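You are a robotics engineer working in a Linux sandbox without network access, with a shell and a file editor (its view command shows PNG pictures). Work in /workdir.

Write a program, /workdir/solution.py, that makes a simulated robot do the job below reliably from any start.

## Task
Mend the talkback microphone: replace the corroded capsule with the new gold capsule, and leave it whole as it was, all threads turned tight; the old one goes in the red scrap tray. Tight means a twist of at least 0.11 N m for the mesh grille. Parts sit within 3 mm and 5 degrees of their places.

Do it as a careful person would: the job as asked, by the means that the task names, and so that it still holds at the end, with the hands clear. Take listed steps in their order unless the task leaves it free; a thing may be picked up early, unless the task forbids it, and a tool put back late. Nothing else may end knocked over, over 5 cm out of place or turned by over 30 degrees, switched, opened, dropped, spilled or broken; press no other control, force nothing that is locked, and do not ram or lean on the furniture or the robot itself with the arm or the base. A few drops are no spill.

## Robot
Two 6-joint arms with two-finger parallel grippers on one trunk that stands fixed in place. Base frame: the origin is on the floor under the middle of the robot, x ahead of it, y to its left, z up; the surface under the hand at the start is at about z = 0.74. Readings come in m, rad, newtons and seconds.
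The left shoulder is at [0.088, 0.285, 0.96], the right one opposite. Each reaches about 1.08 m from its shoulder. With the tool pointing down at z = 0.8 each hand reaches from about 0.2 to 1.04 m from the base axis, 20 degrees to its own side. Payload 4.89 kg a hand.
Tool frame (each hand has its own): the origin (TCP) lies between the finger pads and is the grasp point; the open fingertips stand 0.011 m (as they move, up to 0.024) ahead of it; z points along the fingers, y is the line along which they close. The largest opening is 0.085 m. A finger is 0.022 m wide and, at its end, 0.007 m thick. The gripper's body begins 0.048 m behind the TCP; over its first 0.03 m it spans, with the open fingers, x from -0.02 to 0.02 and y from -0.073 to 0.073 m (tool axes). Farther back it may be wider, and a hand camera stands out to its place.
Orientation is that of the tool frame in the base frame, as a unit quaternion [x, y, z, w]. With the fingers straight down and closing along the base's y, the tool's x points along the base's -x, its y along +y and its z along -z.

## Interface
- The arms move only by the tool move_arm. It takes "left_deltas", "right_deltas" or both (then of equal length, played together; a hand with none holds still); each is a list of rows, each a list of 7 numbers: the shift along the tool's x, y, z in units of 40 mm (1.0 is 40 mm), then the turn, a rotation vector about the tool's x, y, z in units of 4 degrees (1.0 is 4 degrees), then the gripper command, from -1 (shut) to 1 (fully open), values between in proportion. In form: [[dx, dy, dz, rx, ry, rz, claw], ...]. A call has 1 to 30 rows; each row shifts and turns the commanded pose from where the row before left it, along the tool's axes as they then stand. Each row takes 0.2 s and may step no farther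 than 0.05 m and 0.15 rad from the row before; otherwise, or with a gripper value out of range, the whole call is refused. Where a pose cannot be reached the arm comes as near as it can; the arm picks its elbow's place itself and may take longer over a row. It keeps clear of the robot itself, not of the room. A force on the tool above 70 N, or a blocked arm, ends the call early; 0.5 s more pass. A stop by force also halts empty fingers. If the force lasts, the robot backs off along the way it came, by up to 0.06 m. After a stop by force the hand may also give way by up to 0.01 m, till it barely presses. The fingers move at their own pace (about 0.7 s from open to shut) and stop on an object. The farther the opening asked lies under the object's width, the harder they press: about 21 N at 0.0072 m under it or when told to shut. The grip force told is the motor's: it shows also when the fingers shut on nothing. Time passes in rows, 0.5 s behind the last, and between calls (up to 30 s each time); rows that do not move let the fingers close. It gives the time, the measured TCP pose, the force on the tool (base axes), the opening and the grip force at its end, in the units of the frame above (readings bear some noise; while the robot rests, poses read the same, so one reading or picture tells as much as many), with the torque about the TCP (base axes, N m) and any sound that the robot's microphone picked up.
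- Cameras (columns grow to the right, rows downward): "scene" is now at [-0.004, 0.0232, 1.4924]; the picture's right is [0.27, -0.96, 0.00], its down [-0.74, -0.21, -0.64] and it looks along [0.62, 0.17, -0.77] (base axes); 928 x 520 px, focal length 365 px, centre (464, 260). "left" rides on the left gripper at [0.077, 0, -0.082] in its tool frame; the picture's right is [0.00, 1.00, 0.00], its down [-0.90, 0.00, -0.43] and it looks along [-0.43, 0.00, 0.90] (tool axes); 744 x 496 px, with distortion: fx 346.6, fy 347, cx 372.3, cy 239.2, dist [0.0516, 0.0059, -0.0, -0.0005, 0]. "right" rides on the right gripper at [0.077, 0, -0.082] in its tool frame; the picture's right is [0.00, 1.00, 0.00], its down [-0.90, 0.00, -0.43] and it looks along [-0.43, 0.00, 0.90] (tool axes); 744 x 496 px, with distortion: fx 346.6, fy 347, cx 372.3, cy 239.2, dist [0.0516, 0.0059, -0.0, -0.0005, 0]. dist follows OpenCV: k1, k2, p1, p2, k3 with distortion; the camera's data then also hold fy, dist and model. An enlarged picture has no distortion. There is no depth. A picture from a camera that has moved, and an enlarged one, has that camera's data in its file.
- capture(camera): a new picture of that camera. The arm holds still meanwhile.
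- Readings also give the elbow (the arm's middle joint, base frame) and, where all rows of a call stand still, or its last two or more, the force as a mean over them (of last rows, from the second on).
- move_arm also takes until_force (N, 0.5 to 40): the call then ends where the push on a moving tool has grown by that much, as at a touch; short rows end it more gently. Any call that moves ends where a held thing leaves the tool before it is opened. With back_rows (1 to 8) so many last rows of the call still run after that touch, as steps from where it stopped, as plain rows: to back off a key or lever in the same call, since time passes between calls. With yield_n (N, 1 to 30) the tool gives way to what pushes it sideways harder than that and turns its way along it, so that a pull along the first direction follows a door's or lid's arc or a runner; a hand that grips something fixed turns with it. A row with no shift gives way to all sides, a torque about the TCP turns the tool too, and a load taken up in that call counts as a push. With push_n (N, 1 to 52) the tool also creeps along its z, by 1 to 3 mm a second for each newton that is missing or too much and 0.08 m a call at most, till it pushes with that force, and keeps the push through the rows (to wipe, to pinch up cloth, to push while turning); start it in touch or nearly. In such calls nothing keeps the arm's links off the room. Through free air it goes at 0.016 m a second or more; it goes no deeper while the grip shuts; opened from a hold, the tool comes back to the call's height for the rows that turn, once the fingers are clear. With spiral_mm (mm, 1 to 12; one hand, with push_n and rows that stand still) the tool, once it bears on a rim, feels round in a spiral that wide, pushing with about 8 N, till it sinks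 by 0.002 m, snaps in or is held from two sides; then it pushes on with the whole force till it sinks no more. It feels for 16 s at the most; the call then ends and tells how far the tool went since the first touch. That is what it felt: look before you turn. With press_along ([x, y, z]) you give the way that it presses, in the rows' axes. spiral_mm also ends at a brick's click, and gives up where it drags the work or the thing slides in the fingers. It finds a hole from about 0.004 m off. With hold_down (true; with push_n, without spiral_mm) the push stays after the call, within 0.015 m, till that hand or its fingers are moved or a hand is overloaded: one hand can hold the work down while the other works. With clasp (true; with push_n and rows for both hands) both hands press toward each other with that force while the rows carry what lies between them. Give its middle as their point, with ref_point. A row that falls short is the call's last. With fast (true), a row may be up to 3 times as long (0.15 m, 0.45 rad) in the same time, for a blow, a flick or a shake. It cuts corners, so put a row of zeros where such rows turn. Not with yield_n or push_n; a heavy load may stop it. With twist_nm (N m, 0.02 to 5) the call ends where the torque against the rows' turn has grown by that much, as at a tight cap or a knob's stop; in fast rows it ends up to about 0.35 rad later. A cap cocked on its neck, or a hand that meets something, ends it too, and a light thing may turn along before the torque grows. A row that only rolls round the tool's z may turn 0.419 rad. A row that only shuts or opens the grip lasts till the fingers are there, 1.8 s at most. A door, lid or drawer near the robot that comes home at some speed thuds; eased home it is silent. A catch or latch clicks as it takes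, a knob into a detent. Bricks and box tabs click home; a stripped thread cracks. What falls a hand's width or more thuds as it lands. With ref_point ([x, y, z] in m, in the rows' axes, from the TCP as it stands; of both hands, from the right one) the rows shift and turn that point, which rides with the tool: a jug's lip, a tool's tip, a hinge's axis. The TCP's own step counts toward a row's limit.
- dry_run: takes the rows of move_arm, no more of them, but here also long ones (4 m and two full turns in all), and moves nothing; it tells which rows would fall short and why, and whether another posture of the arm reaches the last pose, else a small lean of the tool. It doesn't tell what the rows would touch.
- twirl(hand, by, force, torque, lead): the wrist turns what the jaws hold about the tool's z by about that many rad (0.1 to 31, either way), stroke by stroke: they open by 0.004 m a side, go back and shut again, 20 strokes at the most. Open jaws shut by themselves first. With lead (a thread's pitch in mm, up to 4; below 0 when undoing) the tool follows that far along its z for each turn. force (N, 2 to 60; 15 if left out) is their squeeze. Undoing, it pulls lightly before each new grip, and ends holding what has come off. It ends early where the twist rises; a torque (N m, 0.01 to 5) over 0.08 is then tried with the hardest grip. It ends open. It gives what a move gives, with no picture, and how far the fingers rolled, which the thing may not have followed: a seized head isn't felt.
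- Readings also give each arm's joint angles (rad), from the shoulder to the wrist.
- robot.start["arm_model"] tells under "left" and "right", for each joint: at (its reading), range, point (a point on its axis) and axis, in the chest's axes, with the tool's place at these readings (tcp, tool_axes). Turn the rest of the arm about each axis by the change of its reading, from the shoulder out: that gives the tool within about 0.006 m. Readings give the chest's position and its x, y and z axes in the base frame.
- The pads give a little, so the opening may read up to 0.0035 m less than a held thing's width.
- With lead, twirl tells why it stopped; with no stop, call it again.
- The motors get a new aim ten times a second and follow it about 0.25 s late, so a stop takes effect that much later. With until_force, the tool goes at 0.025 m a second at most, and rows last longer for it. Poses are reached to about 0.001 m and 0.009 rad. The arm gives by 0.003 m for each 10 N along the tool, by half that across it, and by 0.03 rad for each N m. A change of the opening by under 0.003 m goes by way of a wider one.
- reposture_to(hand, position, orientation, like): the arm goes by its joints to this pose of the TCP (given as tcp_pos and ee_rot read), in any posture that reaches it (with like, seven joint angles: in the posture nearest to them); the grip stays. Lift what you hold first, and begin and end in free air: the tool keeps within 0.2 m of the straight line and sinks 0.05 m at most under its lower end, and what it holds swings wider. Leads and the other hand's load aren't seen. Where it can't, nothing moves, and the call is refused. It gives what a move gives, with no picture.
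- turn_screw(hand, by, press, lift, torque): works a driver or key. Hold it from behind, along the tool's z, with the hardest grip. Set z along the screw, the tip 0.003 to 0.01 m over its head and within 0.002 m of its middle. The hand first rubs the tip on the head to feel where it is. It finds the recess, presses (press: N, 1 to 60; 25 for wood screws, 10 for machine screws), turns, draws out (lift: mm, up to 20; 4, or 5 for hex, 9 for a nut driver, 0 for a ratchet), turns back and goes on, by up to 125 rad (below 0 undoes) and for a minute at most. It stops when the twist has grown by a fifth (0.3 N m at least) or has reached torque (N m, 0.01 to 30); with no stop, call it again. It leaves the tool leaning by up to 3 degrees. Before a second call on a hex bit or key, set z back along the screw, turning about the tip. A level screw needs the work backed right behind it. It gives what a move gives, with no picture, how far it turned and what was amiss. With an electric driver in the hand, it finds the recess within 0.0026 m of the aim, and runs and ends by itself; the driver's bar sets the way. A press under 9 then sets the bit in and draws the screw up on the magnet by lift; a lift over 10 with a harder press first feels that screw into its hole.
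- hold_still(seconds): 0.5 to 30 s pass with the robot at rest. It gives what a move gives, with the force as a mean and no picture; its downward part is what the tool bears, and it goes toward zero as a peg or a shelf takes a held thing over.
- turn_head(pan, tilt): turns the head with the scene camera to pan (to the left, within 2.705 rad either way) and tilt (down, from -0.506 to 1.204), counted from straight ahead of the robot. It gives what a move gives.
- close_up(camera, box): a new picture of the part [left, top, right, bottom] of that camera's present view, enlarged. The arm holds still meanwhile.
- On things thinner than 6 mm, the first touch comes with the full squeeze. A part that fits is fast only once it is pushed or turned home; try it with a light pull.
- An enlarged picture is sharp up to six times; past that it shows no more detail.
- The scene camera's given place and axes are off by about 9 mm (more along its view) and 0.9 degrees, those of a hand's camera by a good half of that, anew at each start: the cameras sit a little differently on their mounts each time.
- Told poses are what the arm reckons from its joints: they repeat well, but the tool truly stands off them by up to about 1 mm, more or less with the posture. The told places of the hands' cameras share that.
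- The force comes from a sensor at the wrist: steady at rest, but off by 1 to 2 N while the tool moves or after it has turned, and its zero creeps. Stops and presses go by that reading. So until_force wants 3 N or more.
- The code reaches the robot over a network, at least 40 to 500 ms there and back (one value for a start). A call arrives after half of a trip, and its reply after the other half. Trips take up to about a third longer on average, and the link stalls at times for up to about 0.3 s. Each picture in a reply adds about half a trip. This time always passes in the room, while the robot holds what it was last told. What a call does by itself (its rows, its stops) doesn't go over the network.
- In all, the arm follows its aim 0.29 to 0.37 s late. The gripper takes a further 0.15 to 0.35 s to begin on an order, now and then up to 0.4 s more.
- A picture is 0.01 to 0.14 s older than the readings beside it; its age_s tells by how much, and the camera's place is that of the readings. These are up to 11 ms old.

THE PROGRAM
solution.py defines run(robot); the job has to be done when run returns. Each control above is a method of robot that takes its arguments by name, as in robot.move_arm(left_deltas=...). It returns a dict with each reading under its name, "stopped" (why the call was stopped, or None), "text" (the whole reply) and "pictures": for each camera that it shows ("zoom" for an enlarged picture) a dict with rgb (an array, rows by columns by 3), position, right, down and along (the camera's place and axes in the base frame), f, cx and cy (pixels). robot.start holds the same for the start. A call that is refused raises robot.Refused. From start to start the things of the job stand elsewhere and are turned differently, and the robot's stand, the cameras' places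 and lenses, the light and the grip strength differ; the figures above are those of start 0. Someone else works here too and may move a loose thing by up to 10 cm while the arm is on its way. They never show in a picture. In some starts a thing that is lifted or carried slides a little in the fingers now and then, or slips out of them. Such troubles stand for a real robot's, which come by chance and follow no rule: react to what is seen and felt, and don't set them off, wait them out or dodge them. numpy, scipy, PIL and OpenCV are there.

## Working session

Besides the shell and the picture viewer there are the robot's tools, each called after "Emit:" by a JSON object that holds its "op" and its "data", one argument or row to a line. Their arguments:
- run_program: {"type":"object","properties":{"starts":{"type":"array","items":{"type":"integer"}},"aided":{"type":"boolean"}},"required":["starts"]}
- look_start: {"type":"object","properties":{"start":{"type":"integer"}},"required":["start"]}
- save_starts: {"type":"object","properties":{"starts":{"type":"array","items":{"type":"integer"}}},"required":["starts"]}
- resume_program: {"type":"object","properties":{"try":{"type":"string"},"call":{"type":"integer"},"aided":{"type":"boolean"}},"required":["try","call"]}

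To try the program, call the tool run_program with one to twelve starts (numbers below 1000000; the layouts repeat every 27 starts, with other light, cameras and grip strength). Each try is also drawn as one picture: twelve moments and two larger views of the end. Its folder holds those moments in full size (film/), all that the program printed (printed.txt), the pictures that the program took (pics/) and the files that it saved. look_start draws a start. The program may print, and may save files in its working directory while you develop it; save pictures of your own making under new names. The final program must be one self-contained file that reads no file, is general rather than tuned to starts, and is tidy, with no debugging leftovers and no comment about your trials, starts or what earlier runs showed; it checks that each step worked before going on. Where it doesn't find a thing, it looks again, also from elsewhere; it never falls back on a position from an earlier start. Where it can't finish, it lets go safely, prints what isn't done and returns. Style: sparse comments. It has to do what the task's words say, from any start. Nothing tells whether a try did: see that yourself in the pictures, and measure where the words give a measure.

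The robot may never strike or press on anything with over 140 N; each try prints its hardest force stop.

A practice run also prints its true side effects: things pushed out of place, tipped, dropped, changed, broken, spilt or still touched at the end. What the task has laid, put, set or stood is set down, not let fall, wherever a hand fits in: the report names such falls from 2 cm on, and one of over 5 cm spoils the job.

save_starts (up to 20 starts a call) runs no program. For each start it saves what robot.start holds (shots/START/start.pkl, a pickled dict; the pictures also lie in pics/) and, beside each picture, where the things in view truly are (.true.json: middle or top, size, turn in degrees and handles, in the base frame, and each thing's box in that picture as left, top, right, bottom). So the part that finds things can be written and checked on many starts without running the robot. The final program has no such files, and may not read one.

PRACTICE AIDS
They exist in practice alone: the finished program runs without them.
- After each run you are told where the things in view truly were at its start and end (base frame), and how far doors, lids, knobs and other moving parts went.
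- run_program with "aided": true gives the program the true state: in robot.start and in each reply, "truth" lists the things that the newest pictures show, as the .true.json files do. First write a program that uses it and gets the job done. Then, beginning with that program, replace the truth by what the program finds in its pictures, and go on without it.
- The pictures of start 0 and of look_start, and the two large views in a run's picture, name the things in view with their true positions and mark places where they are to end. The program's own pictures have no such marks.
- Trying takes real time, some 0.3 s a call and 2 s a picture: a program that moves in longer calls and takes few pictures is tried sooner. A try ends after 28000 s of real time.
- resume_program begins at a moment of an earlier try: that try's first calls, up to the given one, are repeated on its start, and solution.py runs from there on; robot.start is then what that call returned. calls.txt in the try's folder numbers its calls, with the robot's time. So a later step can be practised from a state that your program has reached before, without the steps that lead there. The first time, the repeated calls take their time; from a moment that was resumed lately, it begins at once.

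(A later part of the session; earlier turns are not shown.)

```bash
cd /workdir && wc -l dev/[a-g]_*.py && cat dev/build.sh && cat dev/a_head.py dev/c_view.py
```

```text
   68 dev/a_head.py
   87 dev/c_view.py
  253 dev/d_fit.py
  218 dev/e_arm.py
  392 dev/f_handle.py
  263 dev/g_job.py
 1281 total
#!/bin/bash
# build.sh [dev [patch]]
cd /workdir
cat dev/a_head.py dev/c_view.py dev/d_fit.py dev/e_arm.py dev/f_handle.py dev/g_job.py > dev/final.py
if [ -n "$1" ]; then cat dev/final.py dev/logger.py dev/harness.py $2 > solution.py; else cp dev/final.py solution.py; fi
python3 -c "import ast;ast.parse(open('solution.py').read())"; wc -l dev/final.py
"""Replaces the capsule of the talkback microphone.

The microphone is a stack: a capsule that snaps into the neck, a foam liner
over it and a mesh grille that screws onto the neck.
"""
from typing import NamedTuple

import cv2
import numpy as np
from scipy import ndimage
from scipy.optimize import least_squares
from scipy.spatial import cKDTree
from scipy.spatial.transform import Rotation

TABLE = 0.74
NECK = TABLE + 0.068
UP = np.array([0.0, 0.0, 1.0])
WIDEST = 0.085


class Trouble(Exception):
    """A step did not work out."""


class Pose(NamedTuple):
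    pos: np.ndarray
    axes: np.ndarray

    def carry(self, points):
        return points @ self.axes.T + self.pos

    def raised(self, height):
        return Pose(self.pos + height * UP, self.axes)

    def tilt(self):
        return angle_between(self.axes[:, 2], UP)

    def inverse(self):
        return Pose(-self.pos @ self.axes, self.axes.T)

    def __matmul__(self, other):
        return Pose(self.carry(other.pos), self.axes @ other.axes)


def unit(v):
    return np.asarray(v, float) / np.linalg.norm(v)


def turn(vector):
    return Rotation.from_rotvec(vector).as_matrix()


def heading(angle):
    return np.array([np.cos(angle), np.sin(angle), 0.0])


def angle_between(a, b):
    return np.arccos(np.clip(a @ b, -1, 1))


def apart(a, b):
    return np.hypot(a[0] - b[0], a[1] - b[1])


def at_height(point, z):
    return np.array([point[0], point[1], z])


def disc(radius):
    return cv2.getStructuringElement(cv2.MORPH_ELLIPSE, (2 * int(radius) + 1,) * 2)


def opened(mask, radius):
    return cv2.morphologyEx(mask.astype(np.uint8), cv2.MORPH_OPEN, disc(radius))


def closed(mask, radius):
    return cv2.morphologyEx(mask.astype(np.uint8), cv2.MORPH_CLOSE, disc(radius))


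def sample(image, pixels):
    pixels = np.atleast_2d(pixels[..., 0]), np.atleast_2d(pixels[..., 1])
    return cv2.remap(image.astype(np.float32, copy=False), *np.float32(pixels), cv2.INTER_LINEAR)


class View:
    """A picture, its camera, and its pixels sorted by colour."""

    def __init__(self, picture, mount=np.zeros(6), hidden=()):
        self.picture, self.hidden = picture, list(hidden)
        self.focal = np.array([picture["f"], picture.get("fy", picture["f"])])
        self.centre = np.array([picture["cx"], picture["cy"]]) - 0.5
        self.lens = np.array(picture.get("dist", np.zeros(5)), float)
        self.size = np.array(picture["rgb"].shape[1::-1])
        self.remount(mount)
        self.sort_colours()

    def remount(self, mount):
        """Corrects the told camera pose by a shift and a turn in its own axes."""
        axes = np.column_stack([self.picture[k] for k in ("right", "down", "along")])
        self.place = self.picture["position"] + axes @ mount[:3]
        self.axes = axes @ turn(mount[3:])

    def project(self, points):
        local = (points - self.place) @ self.axes
        depth = np.maximum(local[..., 2], 0.01)
        x, y = np.clip(local[..., 0] / depth, -4, 4), np.clip(local[..., 1] / depth, -4, 4)
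        k1, k2, p1, p2, k3 = self.lens
        r = x * x + y * y
        gain = 1 + r * (k1 + r * (k2 + r * k3)) + 2 * (p1 * y + p2 * x)
        return np.stack([x * gain + p2 * r, y * gain + p1 * r], -1) * self.focal + self.centre

    def scale(self, point):
        """Pixels to the metre at a point."""
        return self.focal[0] / max((point - self.place) @ self.axes[:, 2], 0.03)

    def shows(self, pixels, margin=0):
        return np.all((pixels >= margin) & (pixels <= self.size - 1 - margin), -1)

    def covered(self, bodies, margin=0):
        mask = np.zeros(self.size[::-1], np.uint8)
        for points in bodies:
            cv2.fillConvexPoly(mask, cv2.convexHull(np.int32(self.project(points).round())), 1)
        return cv2.dilate(mask, disc(margin)) > 0

    def sort_colours(self):
        rgb = cv2.GaussianBlur(self.picture["rgb"].astype(np.float32), (0, 0), 0.9)
        hue, sat, value = cv2.split(cv2.cvtColor(rgb / 255, cv2.COLOR_RGB2HSV))
        tan = (hue > 20) & (hue < 60) & (sat > 0.32) & (sat < 0.62)
        if tan.sum() < 500:
            tan[:] = True
        # The table's wood serves as the reference for colour and brightness.
        wood = np.median(rgb[tan & (value >= np.median(value[tan]))], axis=0)
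        rgb *= np.float32([1.0, 0.85, 0.61]) / np.maximum(wood, 1)
        hue, sat, value = cv2.split(cv2.cvtColor(rgb, cv2.COLOR_RGB2HSV))
        self.tint = (rgb + 0.03) / (rgb + 0.03).sum(2, keepdims=True)
        self.light = np.log(rgb[..., 1] + 0.1)
        rough = cv2.morphologyEx(self.light, cv2.MORPH_CLOSE, disc(4)) \
            - cv2.morphologyEx(self.light, cv2.MORPH_OPEN, disc(4))

        def hues(low, high):
            return (hue - low) % 360 < high - low

        blue = hues(198, 235) & (sat > 0.2) & (value > 0.1)
        steel = (sat < 0.27) & ~blue
        self.masks = {
            "wood": hues(24, 52) & (sat > 0.3) & (sat < 0.58) & (value > 0.35) & (rough < 0.25),
            "paper": steel & (value > 0.6),
            "steel": steel,
            "blue": blue,
            "red": hues(-15, 14) & (sat > 0.45) & (value > 0.15),
            "gold": hues(24, 60) & (sat > 0.64) & (value > 0.12),
            "green": hues(70, 168) & (sat > 0.18) & (value > 0.06),
            "mesh": opened(closed(((rough > 0.17) | steel) & (sat < 0.6) & ~blue, 3), 4) > 0,
        }
```

```bash
cd /workdir && cat dev/d_fit.py dev/e_arm.py
```

```text
def lathe(*profile):
    """Points of a convex round body, from pairs of radius and height in mm."""
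    angles = np.linspace(0, 2 * np.pi, 60, endpoint=False)
    return np.array([(r * np.cos(a), r * np.sin(a), h) for r, h in profile for a in angles]) / 1000


def box(xs, ys, zs):
    return np.array([(x, y, z) for x in xs for y in ys for z in zs]) / 1000


class Looks(NamedTuple):
    colour: str
    pieces: list
    screens: list = []


class Thing:
    """A thing made of convex pieces.

    above and below are what shows best of it when it stands upright or upside
    down. hold is the height on it for the pads. Its foot meets the microphone
    at the level entry and sits home at seat. pose is that of its middle while it
    is known to stand there; near is where it was last.
    """

    def __init__(self, name, body, above=None, below=None, hold=0, seat=0, depth=0, bore=0):
        self.name, self.hold, self.bore = name, hold, bore
        self.seat, self.entry = TABLE + seat, TABLE + seat + depth
        self.body, self.above, self.below = body, above or body, below or body
        _, self.radius, self.height = np.vstack(body.pieces).max(0)
        self.opening = 2 * self.radius + 0.02
        self.level = np.vstack(self.above.pieces)[:, 2].mean()
        self.half = UP * self.height / 2
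        self.points = np.vstack(body.pieces) - self.half
        self._pose = self.near = None

    @property
    def pose(self):
        return self._pose

    @pose.setter
    def pose(self, pose):
        self._pose = pose
        if pose:
            self.near = pose.pos

    def looks(self, axes):
        colour, *groups = \
            self.above if axes[2, 2] > 0.95 else self.below if axes[2, 2] < -0.95 else self.body
        return Looks(colour, *([piece - self.half for piece in group] for group in groups))

    def resting(self, spot, floor=TABLE, axes=np.eye(3)):
        return Pose(at_height(spot, floor - np.min(self.points @ axes[2])), axes)

    def span(self, pose=None):
        heights = (pose or self.pose).carry(self.points)[:, 2]
        return heights.min(), heights.max()


def depth_in(corners, pixels):
    """How far pixels lie inside the convex hull of some corners."""
    hull = cv2.convexHull(np.float32(corners))[:, 0]
    along = np.roll(hull, -1, 0) - hull
    inward = along[:, ::-1] * [-1, 1] / (np.linalg.norm(along, axis=1, keepdims=True) + 1e-9)
    return (pixels @ inward.T - np.sum(hull * inward, 1)).min(1)


def outline(view, thing, pose):
    """The visible silhouette: points of the body, their pixels and outward normals."""
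    _, pieces, screens = thing.looks(pose.axes)
    flats = [view.project(pose.carry(piece)) for piece in pieces + screens]
    flats += [view.project(corners) for corners in view.hidden]
    found = []
    for piece, flat in zip(pieces, flats):
        order = cv2.convexHull(np.float32(flat), returnPoints=False)[:, 0]
        order = np.append(order, order[0])
        sides = np.diff(flat[order], axis=0)
        lengths = np.linalg.norm(sides, axis=1) + 1e-9
        ends = np.cumsum(lengths)
        marks = np.arange(0, ends[-1], view.scale(pose.pos) * thing.radius / 14)
        i = np.searchsorted(ends, marks)
        back = ((ends[i] - marks) / lengths[i])[:, None]
        points = back * piece[order[i]] + (1 - back) * piece[order[i + 1]]
        pixels = view.project(pose.carry(points))
        normals = sides[i, ::-1] * [1, -1] / lengths[i, None]
        keep = view.shows(pixels, 6)
        for other in flats:
            if other is not flat:
                keep &= depth_in(other, pixels) < -1
        found.append((points[keep], pixels[keep], normals[keep]))
    return [np.vstack(column) for column in zip(*found)]


def edges(view, thing, pose, reach):
    """Silhouette points with the nearby edge in the picture, its normal and its clearness."""
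    points, pixels, normals = outline(view, thing, pose)
    if not len(points):
        return points, pixels, normals, np.zeros(0)
    colour = thing.looks(pose.axes).colour
    count = int(reach * view.scale(pose.pos)) + 6
    steps = np.arange(-count, count + 1)
    lines = pixels[:, None] + steps[:, None] * normals[:, None]
    member = sample(view.masks[colour], lines)
    values = member[..., None] if colour == "mesh" else sample(view.tint, lines)
    slope = np.linalg.norm(np.gradient(values, axis=1), axis=2) * view.shows(lines, 2)
    trust = 0.35 + 0.65 * np.clip(member[:, :-10] - member[:, 10:], 0, 1)
    best = np.argmax(slope[:, 5:-5] * trust, axis=1)
    near = best[:, None] + np.arange(3, 8)
    weights = np.take_along_axis(slope, near, 1) ** 2 + 1e-12
    shift = np.sum(weights * steps[near], 1) / weights.sum(1)
    clear = np.minimum(np.sqrt(weights[:, 2]) / 0.006, 1) * trust[np.arange(len(best)), best]
    return points, pixels + shift[:, None] * normals, normals, clear


def fit(sights, spread, reach):
    """Adjusts some numbers until the silhouettes that follow from them lie on edges.

    sights(numbers) lists view, thing and pose; spread is the numbers' likely
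    size. Gives the numbers, and the share of the silhouettes that is borne out.
    """
    def errors(change):
        return np.concatenate([
            np.sum((view.project(pose.carry(points)) - pixels) * normals, 1) / view.scale(pose.pos)
            for (view, _, pose), (points, pixels, normals, _) in zip(sights(change * spread), found)])

    def cost(change):
        error = errors(change) / (0.25 * width)
        return np.append(clear * np.sign(error) * np.sqrt(np.log1p(error ** 2)), change)

    change = np.zeros(len(spread))
    for width in np.geomspace(reach, 0.0012, 5):
        found = [edges(*sight, width) for sight in sights(change * spread)]
        clear = np.concatenate([lines[3] for lines in found])
        if len(clear) < 20:
            return change * spread, 0.0
        change = least_squares(cost, change, xtol=1e-3, ftol=1e-3, max_nfev=10).x
    return change * spread, np.mean(clear * np.exp(-(errors(change) / 0.0008) ** 2))


def refine(views, thing, pose, shift, swing=(0, 0, 0), reach=0.008):
    """The pose that suits the pictures best near a given one, and how well it does."""
    def changed(numbers):
        return Pose(pose.pos + numbers[:3], turn(numbers[3:]) @ pose.axes)

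    numbers, support = fit(lambda numbers: [(view, thing, changed(numbers)) for view in views],
                           np.array([*shift, *swing]), reach)
    return changed(numbers), support


def likeliest(trials):
    return max(trials, key=lambda trial: trial[-1])


def sightings(view, thing, around, radius, others=()):
    """Places near a point where a patch of the thing's colour and size shows, best first."""
    cell = thing.radius / 7
    offsets = np.arange(-radius - 21 * cell, radius + 21 * cell, cell)
    grid = at_height(around, TABLE + thing.level) + np.stack(np.meshgrid(offsets, offsets, [0]), -1)[:, :, 0]
    pixels = view.project(grid)
    seen = sample(~view.covered(view.hidden), pixels)

    def share(colour, inner, outer):
        distance = np.hypot(*np.mgrid[-21:22, -21:22]) / 7
        kernel = np.float32((distance >= inner) & (distance < outer))
        count = cv2.filter2D(sample(view.masks[colour], pixels) * seen, -1, kernel)
        return count / np.maximum(cv2.filter2D(seen, -1, kernel), 0.6 * kernel.sum())

    colour = thing.body.colour
    ring = (1.3, 1.8) if thing.radius > 0.04 else (2.2, 3)
    ground = share("wood", *ring) + share("red", *ring)
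    score = share(colour, 0, 1.1) * (0.6 + 0.6 * ground) - share(colour, *ring)
    score *= np.linalg.norm((grid - around)[..., :2], axis=2) < radius
    for other in others:
        if other.body.colour != "red":
            score *= 1 - 0.6 * sample(view.covered([other.pose.carry(other.points)], 3), pixels)
    spots = []
    while score.max() > 0.27 and len(spots) < 3:
        peak = grid[np.unravel_index(score.argmax(), score.shape)]
        near = np.linalg.norm(grid - peak, axis=2) < 2.5 * thing.radius
        spots.append(grid[near & (score > 0.8 * score.max())].mean(0))
        score[near] = 0
    return spots


def crossing(views, spots):
    """The point nearest to the lines from each camera through its spot."""
    rays = [unit(spot - view.place) for view, spot in zip(views, spots)]
    flats = [np.eye(3) - np.outer(ray, ray) for ray in rays]
    return np.linalg.solve(sum(flats), sum(flat @ spot for flat, spot in zip(flats, spots)))


def mouth_on_top(views, thing, pose):
    """Whether a cup's dark hollow shows at the end that this pose takes for its top."""
    vote = 0.0
    for view in views:
        facing = unit(view.place - pose.pos) @ pose.axes[:, 2]
        rim, inside = (
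            sample(view.light, view.project(pose.carry(lathe((r, 0)) + np.sign(facing) * thing.half)))
            for r in 1000 * thing.bore + np.array([1.5, -2.5]))
        vote += facing * abs(facing) * np.clip(np.median(rim - inside) - 0.12, -0.2, 0.2)
    return vote > 0


def locate(views, thing, spot):
    """A loose part's pose, whichever way up it is, and how well the pictures bear it out."""
    def attempt(floor, tilt, bearing=0.0, swing=0.3):
        start = thing.resting(spot, floor, turn(tilt * heading(bearing)))
        pose, support = refine(views, thing, start, [0.005, 0.005, 0.002], [swing] * 3, 0.012)
        return pose, support - 15 * min(abs(thing.span(pose)[0] - TABLE - 0.001), 0.008)

    pose, support = attempt(TABLE, 0, swing=0.01)
    for floor in (TABLE, TABLE + 0.016):
        if support < 0.7 or thing.span(pose)[0] < TABLE - 0.003:
            trials = [attempt(floor, tilt, swing=0.05) for tilt in (0, np.pi)]
            trials += [attempt(floor, tilt, i * np.pi / 4) for tilt in (1.57, 2.4) for i in range(8)]
            pose, support = likeliest([(pose, support), *trials])
    if thing.bore and mouth_on_top(views, thing, pose):
        flipped = Pose(pose.pos, pose.axes * [1, -1, -1])
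        pose, support = refine(views, thing, flipped, [0.003] * 3, [0.1] * 3, 0.004)
    return pose, support


def microphone():
    foot = lathe((61.7, 12.8), (45, 18), (25, 24))
    post = lathe((20, 24), (20, 40), (20, 58), (12, 85), (12, 102))
    return Thing("microphone", Looks("blue", [lathe((62, 0)), foot, post]),
                 Looks("blue", [foot], [lathe((24, 20), (24, 122))]))


def capsule(name, colour):
    can = lathe((11, 8), (12, 9), (12, 21), (12, 33.4), (11.4, 34))
    peg = lathe((3.8, 0), (4.7, 1), (4.7, 8))
    return Thing(name, Looks(colour, [can, peg]), Looks(colour, [can]), hold=0.024, seat=0.06, depth=0.008)


def liner():
    cup = lathe((16, 0), (16, 16), (16, 31.8), (13, 34))
    return Thing("foam liner", Looks("gold", [cup]), hold=0.02, seat=0.068, depth=0.026, bore=0.0128)


def grille():
    ring, cap = lathe((21.5, 0), (21.5, 11)), lathe((19.45, 55.8), (11, 59), (1, 60.5))
    mesh = np.vstack([lathe((20.5, 11), (20.5, 30), (20.5, 48)), cap])
    return Thing("mesh grille", Looks("mesh", [ring, mesh]), Looks("steel", [cap]),
                 Looks("steel", [lathe((21, 0))]), hold=0.034, seat=0.058, depth=0.044)


def tray():
    corners = [lathe((6, 0), (6, 24))[::5] + corner for corner in box((-34, 34), (-44, 44), [0])]
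    rim = [box((-40, 40), range(-40, 41, 10), [24]), box(range(-30, 31, 10), (-50, 50), [24])]
    return Thing("scrap tray", Looks("red", [np.vstack(corners + rim)]))


class Link:
    """Passes calls on to the robot, and keeps its last readings and all that it has heard."""

    def __init__(self, robot):
        self.robot, self.readings, self.heard = robot, robot.start, ""

    def call(self, name, **arguments):
        try:
            reply = getattr(self.robot, name)(**arguments)
        except self.robot.Refused as refusal:
            raise Trouble(f"{name} was refused: {refusal}") from None
        self.heard += str(reply.get("heard") or "")
        if "left_tcp_pos" in reply:
            self.readings = reply
        return reply

    def picture(self, camera, frame=None):
        if frame is None:
            return self.call("capture", camera=camera)["pictures"][camera]
        return self.call("close_up", camera=camera, box=[int(v) for v in frame])["pictures"]["zoom"]


class Arm:
    """One arm: its kinematics, its camera, the pose it was last told, and its moves."""

    def __init__(self, link, side):
        self.link, self.side = link, side
        start = link.robot.start
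        self.told = self.first_pose = self.pose()
        self.first_view = View(start["pictures"][side])
        self.opening, self.mount = WIDEST, np.zeros(6)
        model, chest = start["arm_model"][side], np.array(start["chest position"])
        joints, tcp = model["point"] + chest, model["tcp"] + chest
        across, along = np.array(model["axis"][1]), np.array(model["tool_axes"][2])
        self.base = joints[0]
        self.length = sum(np.linalg.norm(np.cross(joints[b] - joints[a], across))
                          for a, b in ((1, 3), (3, 4)))
        self.hand = (tcp - joints[5]) @ along
        wrist = tcp - self.hand * along
        self.crank = np.linalg.norm(wrist - joints[5])
        self.offset = (wrist - self.base) @ across

    def read(self, name):
        return np.array(self.link.readings[f"{self.side}_{name}"])

    def pose(self):
        return Pose(self.read("tcp_pos"), Rotation.from_quat(self.read("ee_rot")).as_matrix())

    def wrist(self, pos, along):
        """The first wrist joint's place, the second one's axis, and the normal of the arm's plane."""
        middle = pos - self.hand * along
        x, y, _ = middle - self.base
        swing = np.arctan2(y, x) - np.arcsin(np.clip(self.offset / np.hypot(x, y), -1, 1))
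        across = heading(swing + np.pi / 2)
        axis = unit(np.cross(along, across))
        return middle - self.crank * axis, axis, across

    def reaches(self, pose):
        joint, _, across = self.wrist(pose.pos, pose.axes[:, 2])
        return 0.15 < np.linalg.norm(np.cross(joint - self.base, across)) < self.length - 0.012

    def posed(self, pos, along=-UP, roll=0.0):
        """A pose by the way the fingers point and the last joint's turn from its middle."""
        x = turn(along * roll) @ -self.wrist(pos, along)[1]
        return Pose(pos, np.column_stack([x, np.cross(along, x), along]))

    def roll(self, pose):
        x, y, _ = pose.axes[:, 0] @ self.posed(pose.pos, pose.axes[:, 2]).axes
        return np.arctan2(y, x)

    def balls(self, pose, opening):
        """Centres and radii of balls that fill the hand, its camera and the wrist."""
        half = opening / 2
        finger = np.array([(0, half + 0.003, 0.012, 0.009), (0, half + 0.01, -0.008, 0.013),
                           (0, half + 0.02, -0.03, 0.018), (0, 0.05, -0.06, 0.025)])
        body = [(0, 0, -0.09, 0.04), (0, 0, -0.14, 0.045), (0, 0, -0.19, 0.05),
                (0, 0, -0.25, 0.06), (0.08, 0, -0.095, 0.03)]
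        local = np.vstack([finger, finger * [1, -1, 1, 1], body])
        joint, _, across = self.wrist(pose.pos, pose.axes[:, 2])
        centres = np.vstack([pose.carry(local[:, :3]), joint, joint - self.offset * across])
        return centres, np.append(local[:, 3], [0.065, 0.065])

    def fingers(self):
        half = 500 * self.read("finger_gap")
        tip = 26 - 13 * (max(half, 0) / 42.5) ** 2.5
        pad = box((-13, 13), (half - 1, half + 11), (-20, tip))
        links = np.vstack([box((-15, 15), (half + 2, half + 22), [tip - 22]),
                           box((-23, 23), (min(half, 20), 85), [-60])])
        return [self.pose().carry(part * [1, side, 1]) for part in (pad, links) for side in (-1, 1)]

    def look(self, point=None, radius=None, load=()):
        """A picture of the hand's camera: whole, or enlarged round a point."""
        frame = None
        if point is not None:
            view = self.first_view
            view.remount(self.mount)
            point = (self.first_pose @ self.pose().inverse()).carry(point)
            half = np.minimum(radius * view.scale(point) * np.array([1.5, 1]), view.size / 2)
            middle = np.clip(view.project(point), half, view.size - half)
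            frame = [*(middle - half), *(middle + half)]
        return View(self.link.picture(self.side, frame), self.mount, [*self.fingers(), *load])

    def way(self, start, end, speed):
        """The poses, one a row, of a straight move that starts and ends softly."""
        first, last = self.roll(start), self.roll(end)
        swing = abs(last - first) + 1.5 * angle_between(start.axes[:, 2], end.axes[:, 2])
        length = np.linalg.norm(end.pos - start.pos)
        count = int(1.5 * max(length / (0.2 * speed), (swing + 2 * length) / 0.14)) + 1
        shares = np.linspace(0, 1, count + 1)
        return [self.posed(start.pos + t * (end.pos - start.pos),
                           unit(start.axes[:, 2] + t * (end.axes[:, 2] - start.axes[:, 2])),
                           first + t * (last - first)) for t in shares ** 2 * (3 - 2 * shares)]

    def send(self, steps, **how):
        """Plays rows with the present grip. Tells whether they ran without a stop."""
        claw = 2 * np.clip(self.opening / WIDEST, 0, 1) - 1
        rows = [[float(v) for v in (*step, claw)] for step in steps]
        return not self.link.call("move_arm", **{f"{self.side}_deltas": rows}, **how)["stopped"]

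    def follow(self, poses, **how):
        for i in range(0, len(poses), 30):
            batch = poses[i:i + 30]
            steps = [a.inverse() @ b for a, b in zip([self.told] + batch, batch)]
            rows = [(*step.pos / 0.04, *Rotation.from_matrix(step.axes).as_rotvec(True) / 4)
                    for step in steps]
            through = self.send(rows, **how)
            self.told = batch[-1]
            if not through:
                break
        arrived = through and np.linalg.norm(self.pose().pos - self.told.pos) < 0.01
        if not arrived or "yield_n" in how:
            self.told = self.pose()
        return arrived

    def move(self, pose, speed=0.2, **how):
        return self.follow(self.way(self.told, pose, speed)[1:], **how)

    def spin(self, angle, step=0.38):
        angles = np.linspace(0, angle, int(abs(angle) / step) + 2)[1:]
        self.follow([Pose(self.told.pos, self.told.axes @ turn(a * UP)) for a in angles])

    def align(self, pose):
        """Takes out the small error with which the arm reaches a pose."""
        for _ in range(3):
            if apart(self.pose().pos, pose.pos) > 0.0007:
                self.move(pose @ self.pose().inverse() @ self.told)

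    def grip(self, opening, **how):
        self.opening = opening
        self.follow([self.told], **how)

    def push_down(self, force, rows, **how):
        down = [float(v) for v in -self.told.axes[2]]
        self.send([np.zeros(6)] * rows, push_n=force, press_along=down, **how)
        self.told = self.pose()

    def twirl(self, **how):
        stopped = self.link.call("twirl", hand=self.side, **how)["stopped"]
        self.told, self.opening = self.pose(), float(self.read("finger_gap"))
        return stopped


class Bench:
    """The table: the things of the job, and a map of what else stands on it."""

    CELL = 0.005

    def __init__(self):
        self.mic, self.tray, self.grille, self.liner = microphone(), tray(), grille(), liner()
        self.old, self.new = capsule("corroded capsule", "green"), capsule("gold capsule", "gold")
        ticks = np.arange(0.2, 1.3, self.CELL), np.arange(-0.8, 0.8, self.CELL), [TABLE]
        self.grid = np.stack(np.meshgrid(*ticks), -1)[:, :, 0]
        self.free = np.zeros(self.grid.shape[:2], bool)
        self.paper = np.zeros(self.grid.shape[:2], np.float32)
        self.clutter = self.grid[0]

    def placed(self, but=None):
        things = self.mic, self.tray, self.grille, self.liner, self.old, self.new
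        return [thing for thing in things if thing.pose and thing is not but]

    def note(self, view, radius):
        """Enters where a picture shows bare wood, and guesses the height of the rest."""
        pixels = view.project(self.grid)
        seen = view.shows(pixels, 2) & (sample(view.covered(view.hidden, 6), pixels) == 0)
        seen &= np.linalg.norm((self.grid - view.place)[..., :2], axis=2) < radius
        known = sample(view.covered([thing.pose.carry(thing.points) for thing in self.placed()]), pixels)
        free = (sample(view.masks["wood"], pixels) > 0.5) | (cv2.dilate(known, disc(3)) > 0)
        self.free[seen], self.paper[seen] = free[seen], sample(view.masks["paper"], pixels)[seen]
        depth = ndimage.distance_transform_edt(~self.bare()) * self.CELL
        leaflet = cv2.blur(self.paper, (31, 31)) > 0.2
        height = np.where(leaflet, np.minimum(1.4 * depth, 0.27), np.minimum(0.015 + 0.6 * depth, 0.07))
        self.clutter = (self.grid + height[..., None] * UP)[(depth > 0) & (depth < 0.25)][::2]

    def bare(self):
        labels, _ = ndimage.label(opened(closed(self.free, 1), 3))
        sizes = np.bincount(labels.ravel(), labels.ravel() > 0)
        return (sizes > 0.35 * sizes.max())[labels]

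    def on_table(self, spot, radius):
        beyond = np.linalg.norm((self.grid - spot)[..., :2], axis=2) - radius
        return np.mean(self.bare()[(beyond > 0) & (beyond < 0.05)].tolist() or [0]) > 0.4

    def obstacles(self, but=None):
        bodies = [thing.pose.carry(thing.points) for thing in self.placed(but)]
        return cKDTree(np.vstack([self.clutter, *bodies]))

    def free_spot(self, thing, arms):
        """A roomy place near the microphone that these arms reach easily."""
        spots = self.grid[::2, ::2][self.bare()[::2, ::2]]
        room = cKDTree(self.obstacles(thing).data[:, :2]).query(spots[:, :2])[0]
        cost = np.linalg.norm(spots - self.mic.near, axis=1)
        cost += 10 * np.maximum(0.07 - room, 0) + 3 * np.maximum(0.1 - room, 0)
        for arm in arms:
            distance = np.linalg.norm((spots - arm.base)[:, :2], axis=1)
            cost += 3 * np.maximum(np.abs(distance - 0.62) - 0.17, 0)
        return spots[cost.argmin()]
```

```bash
cd /workdir && cat dev/f_handle.py
```

```text
class Plan(NamedTuple):
    cost: float
    arm: Arm = None
    grasp: Pose = None
    spot: np.ndarray = None
    axes: np.ndarray = None


class Handler:
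    """Finds, picks up, carries and sets down things, one arm at a time."""

    def __init__(self, robot):
        self.link, self.bench = Link(robot), Bench()
        self.arms = [Arm(self.link, side) for side in ("left", "right")]
        self.held = self.hold = None

    def clearance(self, pose, obstacles):
        centres, radii = self.arm.balls(pose, max(self.arm.opening, self.arm.read("finger_gap")))
        if self.held:
            load = (pose @ self.hold).carry(self.held.points[::10])
            centres, radii = np.vstack([centres, load]), np.append(radii, [0.008] * len(load))
        return np.min(obstacles.query(centres, distance_upper_bound=0.1)[0] - radii)

    def go(self, pose, **how):
        arrived = self.arm.move(pose, **how)
        self.check_grip()
        if not arrived:
            raise Trouble("the hand was stopped on its way")

    def travel(self, goal):
        """Goes up, across and down to a pose, no higher than is needed to clear everything."""
        arm, obstacles = self.arm, self.bench.obstacles()
        for level in min(arm.told.pos[2], goal.pos[2]) + np.arange(0, 0.3, 0.015):
            ends = [pose.raised(max(level - pose.pos[2], 0)) for pose in (arm.told, goal)]
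            if not all(arm.reaches(pose) for pose in ends):
                break
            if all(self.clearance(pose, obstacles) > 0.012 for pose in arm.way(*ends, 0.06)):
                for pose in (*ends, goal):
                    if not np.allclose(np.vstack(pose), np.vstack(arm.told), atol=2e-4):
                        self.go(pose, speed=0.15 if self.held else 0.2)
                return
        raise Trouble("the hand has no clear way")

    def rest(self):
        self.travel(self.arm.posed(self.arm.base + [0.45, 0, 0.2]))

    def use(self, arm):
        if arm is not self.arm:
            self.rest()
            self.arm = arm
        if not arm.mount.any():
            self.find(self.bench.mic, self.calibrate)

    def look(self, point=None, radius=None):
        load = [(self.arm.pose() @ self.hold).carry(1.2 * self.held.points)] if self.held else []
        return self.arm.look(point, radius, load)

    def stance(self, arm, point, distance, roll):
        """A pose from which the hand looks at a point, leaning no more than its reach needs."""
        obstacles = self.bench.obstacles()
        outward = -arm.posed(point).axes[:, 0]
        for lean in np.radians([0, 10, 20, 30, 40]):
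            along = outward * np.sin(lean) - UP * np.cos(lean)
            for extra in (0, 0.03, 0.06, 0.1):
                pose = arm.posed(point - (distance + extra) * along, along, roll)
                if arm.reaches(pose.raised(0.04)) and self.clearance(pose, obstacles) > 0.015:
                    return pose
        return None

    def view_of(self, point, distance, roll, radius=None):
        pose = self.stance(self.arm, point, distance, roll)
        if not pose:
            raise Trouble("the hand cannot get over the place")
        if not self.held:
            self.arm.opening = WIDEST
        self.travel(pose)
        return self.look(point, radius) if radius else self.look()

    def overviews(self):
        """Pictures of the head's camera, as it stood at first and then turned aside."""
        self.rest()
        pan, tilt = self.link.robot.start["head pan, tilt"]
        for aside in (0, 0.5, -0.5):
            if abs(self.link.readings["head pan, tilt"][0] - pan - aside) > 0.1:
                self.link.call("turn_head", pan=pan + aside, tilt=tilt)
            whole = View(self.link.picture("scene"))
            yield whole, View(self.link.picture("scene", [*whole.size * 0.27, *whole.size * 0.73]))

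    def spot(self, view, thing, around, radius):
        spots = sightings(view, thing, around, radius, self.bench.placed(thing))
        return [spot for spot in spots if self.bench.on_table(spot, thing.radius)]

    def candidates(self, thing):
        """Where a thing may be: where it was, around there, and anywhere on the table."""
        last = at_height(thing.near, TABLE)
        yield last
        for roll in (1.5, -1.5):
            if self.stance(self.arm, last, 0.2, roll):
                view = self.view_of(last, 0.2, roll)
                self.bench.note(view, 0.3)
                yield from self.spot(view, thing, last, 0.25)[:2]
        for _, view in self.overviews():
            self.bench.note(view, 1.5)
            yield from self.spot(view, thing, last, 0.5)

    def find(self, thing, measure):
        thing.pose = None
        for spot in self.candidates(thing):
            if measure(thing, spot):
                return
        raise Trouble(f"the {thing.name} is not to be found")

    def calibrate(self, mic, spot):
        """Works out how the hand's camera sits, from pictures all round the microphone."""
        arm, top = self.arm, self.bench.grille
        if not self.measure_stand(mic, spot, slack=0.01):
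            return False
        guess = mic.near
        views = [self.view_of(at_height(guess, TABLE + 0.04), distance, roll, 0.085)
                 for distance, roll in ((0.12, 1.6), (0.19, 0), (0.12, -1.6))]

        def sights(numbers, stack):
            for view in views:
                view.remount(numbers[3:])
            return [(view, thing, thing.resting(guess + numbers[:3], thing.seat))
                    for view in views for thing in stack]

        spread = np.array([0.02, 0.02, 0] + [0.005] * 3 + [0.006] * 3)
        numbers, support = fit(lambda change: sights(change, [mic]), spread, 0.02)
        if top.near is None:
            more, support = fit(lambda change: sights(numbers + change, [mic, top]), spread, 0.004)
            numbers = numbers + more
        mic.pose = None
        if support > 0.75:
            arm.mount, mic.pose = numbers[3:], mic.resting(guess + numbers[:3])
        return bool(mic.pose)

    def measure_stand(self, thing, spot, slack=0.0):
        """Looks for the microphone or the tray at a spot."""
        point = at_height(spot, TABLE + 0.03)
        if not self.stance(self.arm, point, 0.14, 0):
            return False
        view = self.view_of(point, 0.14, 0, 0.09)
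        for seen in sightings(view, thing, spot, 0.05):
            for yaw in np.arange(4) * np.pi / 4:
                start = thing.resting(seen, TABLE, turn(yaw * UP))
                pose, support = refine([view], thing, start, (0.01, 0.01, slack), (0, 0, 0.4), 0.02)
                if support > 0.55:
                    thing.pose = thing.resting(pose.pos, TABLE, pose.axes)
                    self.bench.note(view, 0.3)
                    return True
        return False

    def measure_part(self, thing, spot):
        """Looks for a loose part at a spot, from two sides."""
        point = at_height(spot, TABLE + thing.level)
        arms = [arm for arm in self.arms if self.stance(arm, point, 0.11, 0)]
        if not arms:
            return False
        self.use(self.arm if self.arm in arms else arms[0])
        views, spots = [], []
        for roll in (1.0, -0.4):
            views.append(self.view_of(point, 0.11, roll, thing.radius + 0.04))
            seen = sightings(views[-1], thing, point, 0.05, self.bench.placed())
            if not seen:
                return False
            point = seen[0]
            spots.append(point)
        pose, support = locate(views, thing, crossing(views, spots))
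        if support < (0.35 if thing is self.bench.grille else 0.5):
            return False
        thing.pose = Pose(pose.pos, np.eye(3)) if pose.tilt() < 0.06 else pose
        for view in views:
            self.bench.note(view, 0.3)
        return True

    def cost(self, arm, pose, opening, obstacles):
        high = pose.raised(max(TABLE + 0.18 - pose.pos[2], 0.05))
        if not (arm.reaches(pose) and arm.reaches(high)) or abs(arm.roll(pose)) > 2.9:
            return np.inf
        centres, radii = arm.balls(pose, opening)
        room = obstacles.query(centres, distance_upper_bound=0.1)[0] - radii
        room = np.append(room, (centres[:, 2] - radii - TABLE)[radii > 0.02])
        lean = np.pi - pose.tilt()
        return lean + lean ** 2 + 0.03 * abs(arm.roll(pose)) + 1e4 * np.sum(np.maximum(0.01 - room, 0) ** 2)

    def landing(self, arm, thing, hold, axes, spot, obstacles):
        """The best turn about the vertical for bringing a held thing to a spot, with its cost."""
        poses = [thing.resting(spot, spot[2], turn(yaw * UP) @ axes @ hold.axes) @ hold.inverse()
                 for yaw in np.radians(range(0, 360, 15))]
        return min(((self.cost(arm, pose, thing.opening, obstacles), pose.axes) for pose in poses),
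                   key=lambda option: option[0])

    def plan(self, arm, thing, spot, most_lean=30, right_up=False):
        """The best grasp for taking a thing to a spot."""
        obstacles = self.bench.obstacles(thing)
        options = [(self.cost(arm, grasp, thing.opening, obstacles), grasp, swing)
                   for grasp, swing in grasps(thing, arm.posed(thing.pose.pos).axes[:, 1], most_lean, right_up)]
        best = Plan(np.inf)
        for cost, grasp, swing in sorted(options, key=lambda option: option[0]):
            cost += 2.0 * self.arms.index(arm)
            if cost < best.cost:
                hold = grasp.inverse() @ thing.pose
                more, axes = self.landing(arm, thing, hold, swing @ grasp.axes, spot, obstacles)
                if cost + more < best.cost:
                    best = Plan(cost + more, arm, grasp, spot, axes)
        return best

    def straddle(self, thing, plan):
        """Brings the open fingers round a thing, after a last look at it."""
        if not plan.arm:
            raise Trouble(f"the {thing.name} is out of reach")
        self.use(plan.arm)
        self.arm.opening = thing.opening
        lift = thing.span()[1] + 0.045 - plan.grasp.pos[2]
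        self.travel(plan.grasp.raised(lift))
        view = self.look(thing.pose.pos, thing.radius + 0.03)
        seen, support = refine([view], thing, thing.pose, (0.003, 0.003, 0), reach=0.004)
        if support < 0.3:
            raise Trouble(f"the {thing.name} is no longer where it was")
        grasp = Pose(plan.grasp.pos + seen.pos - thing.pose.pos, plan.grasp.axes)
        thing.pose = seen
        self.go(grasp, speed=0.04, until_force=7)
        self.arm.align(grasp)

    def close_on(self, thing):
        self.arm.grip(0, yield_n=1)
        hold = self.arm.pose().inverse() @ thing.pose
        axis = hold.axes[:, 2]
        # The pads centre the thing between them and lay its axis in their plane.
        self.hold = Pose(hold.pos * [1, 0, 1], turn(np.cross(axis, axis * [1, 0, 1])) @ hold.axes)
        self.held, thing.pose = thing, None
        self.check_grip()

    def pick(self, thing, plan):
        self.straddle(thing, plan)
        self.close_on(thing)
        self.lift()

    def lift(self):
        """Raises what is held: off the table, or until it is clear of the microphone."""
        start, rise = self.arm.told, 0.012
        if apart(self.carried().pos, self.bench.mic.near) < 0.03:
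            rise += max(self.held.entry - self.foot(), 0)
        before = self.arm.read("contact_force")[2]
        self.go(start.raised(rise), speed=0.03)
        if min(before, 0) - self.arm.read("contact_force")[2] > 9:
            self.go(start, speed=0.02)
            self.release()
            raise Trouble("the microphone came along")

    def carried(self):
        return self.arm.pose() @ self.hold

    def foot(self):
        return self.held.span(self.carried())[0]

    def check_grip(self):
        if self.held and abs(self.arm.read("finger_gap") - 2 * self.held.radius) > 0.004:
            thing, self.held = self.held, None
            thing.near = self.carried().pos
            raise Trouble(f"the {thing.name} is not in the fingers")

    def check_hold(self):
        """Looks at what is held, which may have slid or tipped between the pads."""
        thing, pose = self.held, self.carried()
        views = [self.arm.look(pose.pos, thing.radius + 0.028)]
        starts = [pose.raised(-slide) for slide in (0, 0.007, 0.014, 0.021, -0.007)]
        slid = likeliest(refine(views, thing, start, (0, 0, 0.005), reach=0.004) for start in starts)
        tipped = likeliest(refine(views, thing, start, (0.002, 0.002, 0.008), (0.03, 0.03, 0), 0.006)
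                           for start in starts)
        pose, support = tipped if tipped[1] > slid[1] + 0.3 else slid
        if support > 0.35:
            self.hold = self.arm.pose().inverse() @ pose

    def over(self, spot, height, axes):
        """The hand's pose that has the held thing over a spot with its foot at a height."""
        axes = axes @ self.hold.axes
        if axes[2, 2] > 0.9:
            axes = turn(np.cross(axes[:, 2], UP)) @ axes
        return self.held.resting(spot, height, axes) @ self.hold.inverse()

    def bring_over(self, stand, height, axes):
        """Carries what is held over the microphone or the tray, and follows if that was moved."""
        for _ in range(4):
            aim = stand.pose
            self.travel(self.over(aim.pos, height, axes))
            view = self.look(at_height(aim.pos, TABLE + 0.015), 0.075)
            pose, support = refine([view], stand, aim, (0.005, 0.005, 0), (0, 0, 0.05))
            if support < 0.45:
                self.find(stand, self.measure_stand)
                continue
            stand.pose = pose
            if apart(pose.pos, aim.pos) < 0.004:
                return
        raise Trouble(f"the {stand.name} does not stay in place")

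    def set_down(self, spot, floor, axes):
        for _ in range(3):
            self.check_hold()
            self.arm.move(self.over(spot, floor - 0.006, axes), speed=0.018, until_force=4)
            self.check_grip()
            if self.foot() < floor + 0.003:
                break
        if self.foot() > floor + 0.01:
            self.go(self.arm.told.raised(0.08))
            self.bench.note(self.look(), 0.3)
            raise Trouble(f"the place for the {self.held.name} is not free")
        self.release()

    def let_go(self):
        thing, self.held = self.held, None
        thing.pose = self.carried()
        self.arm.grip(thing.opening - 0.004)
        return thing

    def release(self):
        self.withdraw(self.let_go().span()[1])

    def withdraw(self, top):
        self.go(self.arm.told.raised(max(top + 0.04 - self.arm.told.pos[2], 0.005)), speed=0.08)

    def put_aside(self):
        spot = self.bench.free_spot(self.held, [self.arm, self.arms[0]])
        _, axes = self.landing(self.arm, self.held, self.hold, self.arm.told.axes, spot,
                               self.bench.obstacles())
        self.travel(self.over(spot, TABLE + 0.022, axes))
        self.set_down(spot, TABLE, axes)

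    def park(self, thing):
        """Moves a thing to a free spot, turning it towards upright on the way."""
        lean = 60 if thing.pose.tilt() > 0 else 30
        plan = cheapest(self.plan(arm, thing, self.bench.free_spot(thing, [arm, self.arms[0]]), lean, True)
                        for arm in self.arms)
        self.pick(thing, plan)
        self.travel(self.over(plan.spot, TABLE + 0.022, plan.axes))
        self.set_down(plan.spot, TABLE, plan.axes)

    def fetch(self, thing, arms, most_lean):
        """Takes a loose part up for the microphone. Gives the hand's axes for fitting it."""
        for _ in range(4):
            self.find(thing, self.measure_part)
            if thing.pose.tilt() == 0:
                spot = at_height(self.bench.mic.near, TABLE + 0.12)
                plan = cheapest(self.plan(arm, thing, spot, most_lean) for arm in arms)
                if plan.arm:
                    self.pick(thing, plan)
                    return plan.axes
            self.park(thing)
        raise Trouble(f"the {thing.name} could not be stood up")

    def free_hand(self):
        """Leaves the hand empty and in free air."""
        if self.held:
            self.arm.grip(0)
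            self.check_grip()
            self.lift()
            self.put_aside()
        else:
            if self.arm.opening == 0:
                self.arm.grip(float(self.arm.read("finger_gap")) + 0.012)
            self.withdraw(TABLE + 0.12)


def cheapest(plans):
    return min(plans, key=lambda plan: plan.cost)


def grasps(thing, across, most_lean, right_up):
    """Poses for gripping a round thing across its axis, each with the swing that rights it.

    One grasp can turn it by about a quarter, so what is upside down is laid on its side first.
    """
    axis, tilt = thing.pose.axes[:, 2], thing.pose.tilt()
    angle = right_up * (tilt if tilt < 2 else tilt - np.pi / 2)
    pivots = [unit(np.cross(axis, UP))] if 0 < tilt < 3 else \
        [turn(yaw * UP) @ across for yaw in np.radians(range(0, 360 if angle else 180, 15))]
    points = thing.pose.carry(thing.points)
    for pivot in pivots:
        swing = turn(pivot * angle)
        pads = thing.pose.carry(thing.hold * UP - thing.half)
        for up in (swing[2], UP):
            pads = pads + up * max(0.019 - pads @ up + np.min(points @ up), 0)
        for lean in np.radians(range(-most_lean, most_lean + 1, 10)):
            along = turn(pivot * lean) @ -UP
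            if (swing @ along)[2] < -0.45:
                pos = pads - 0.012 * along + (tilt == 0) * 0.011 * abs(np.sin(lean)) * UP
                for closing in (pivot, -pivot):
                    yield Pose(pos, np.column_stack([np.cross(closing, along), closing, along])), swing
```

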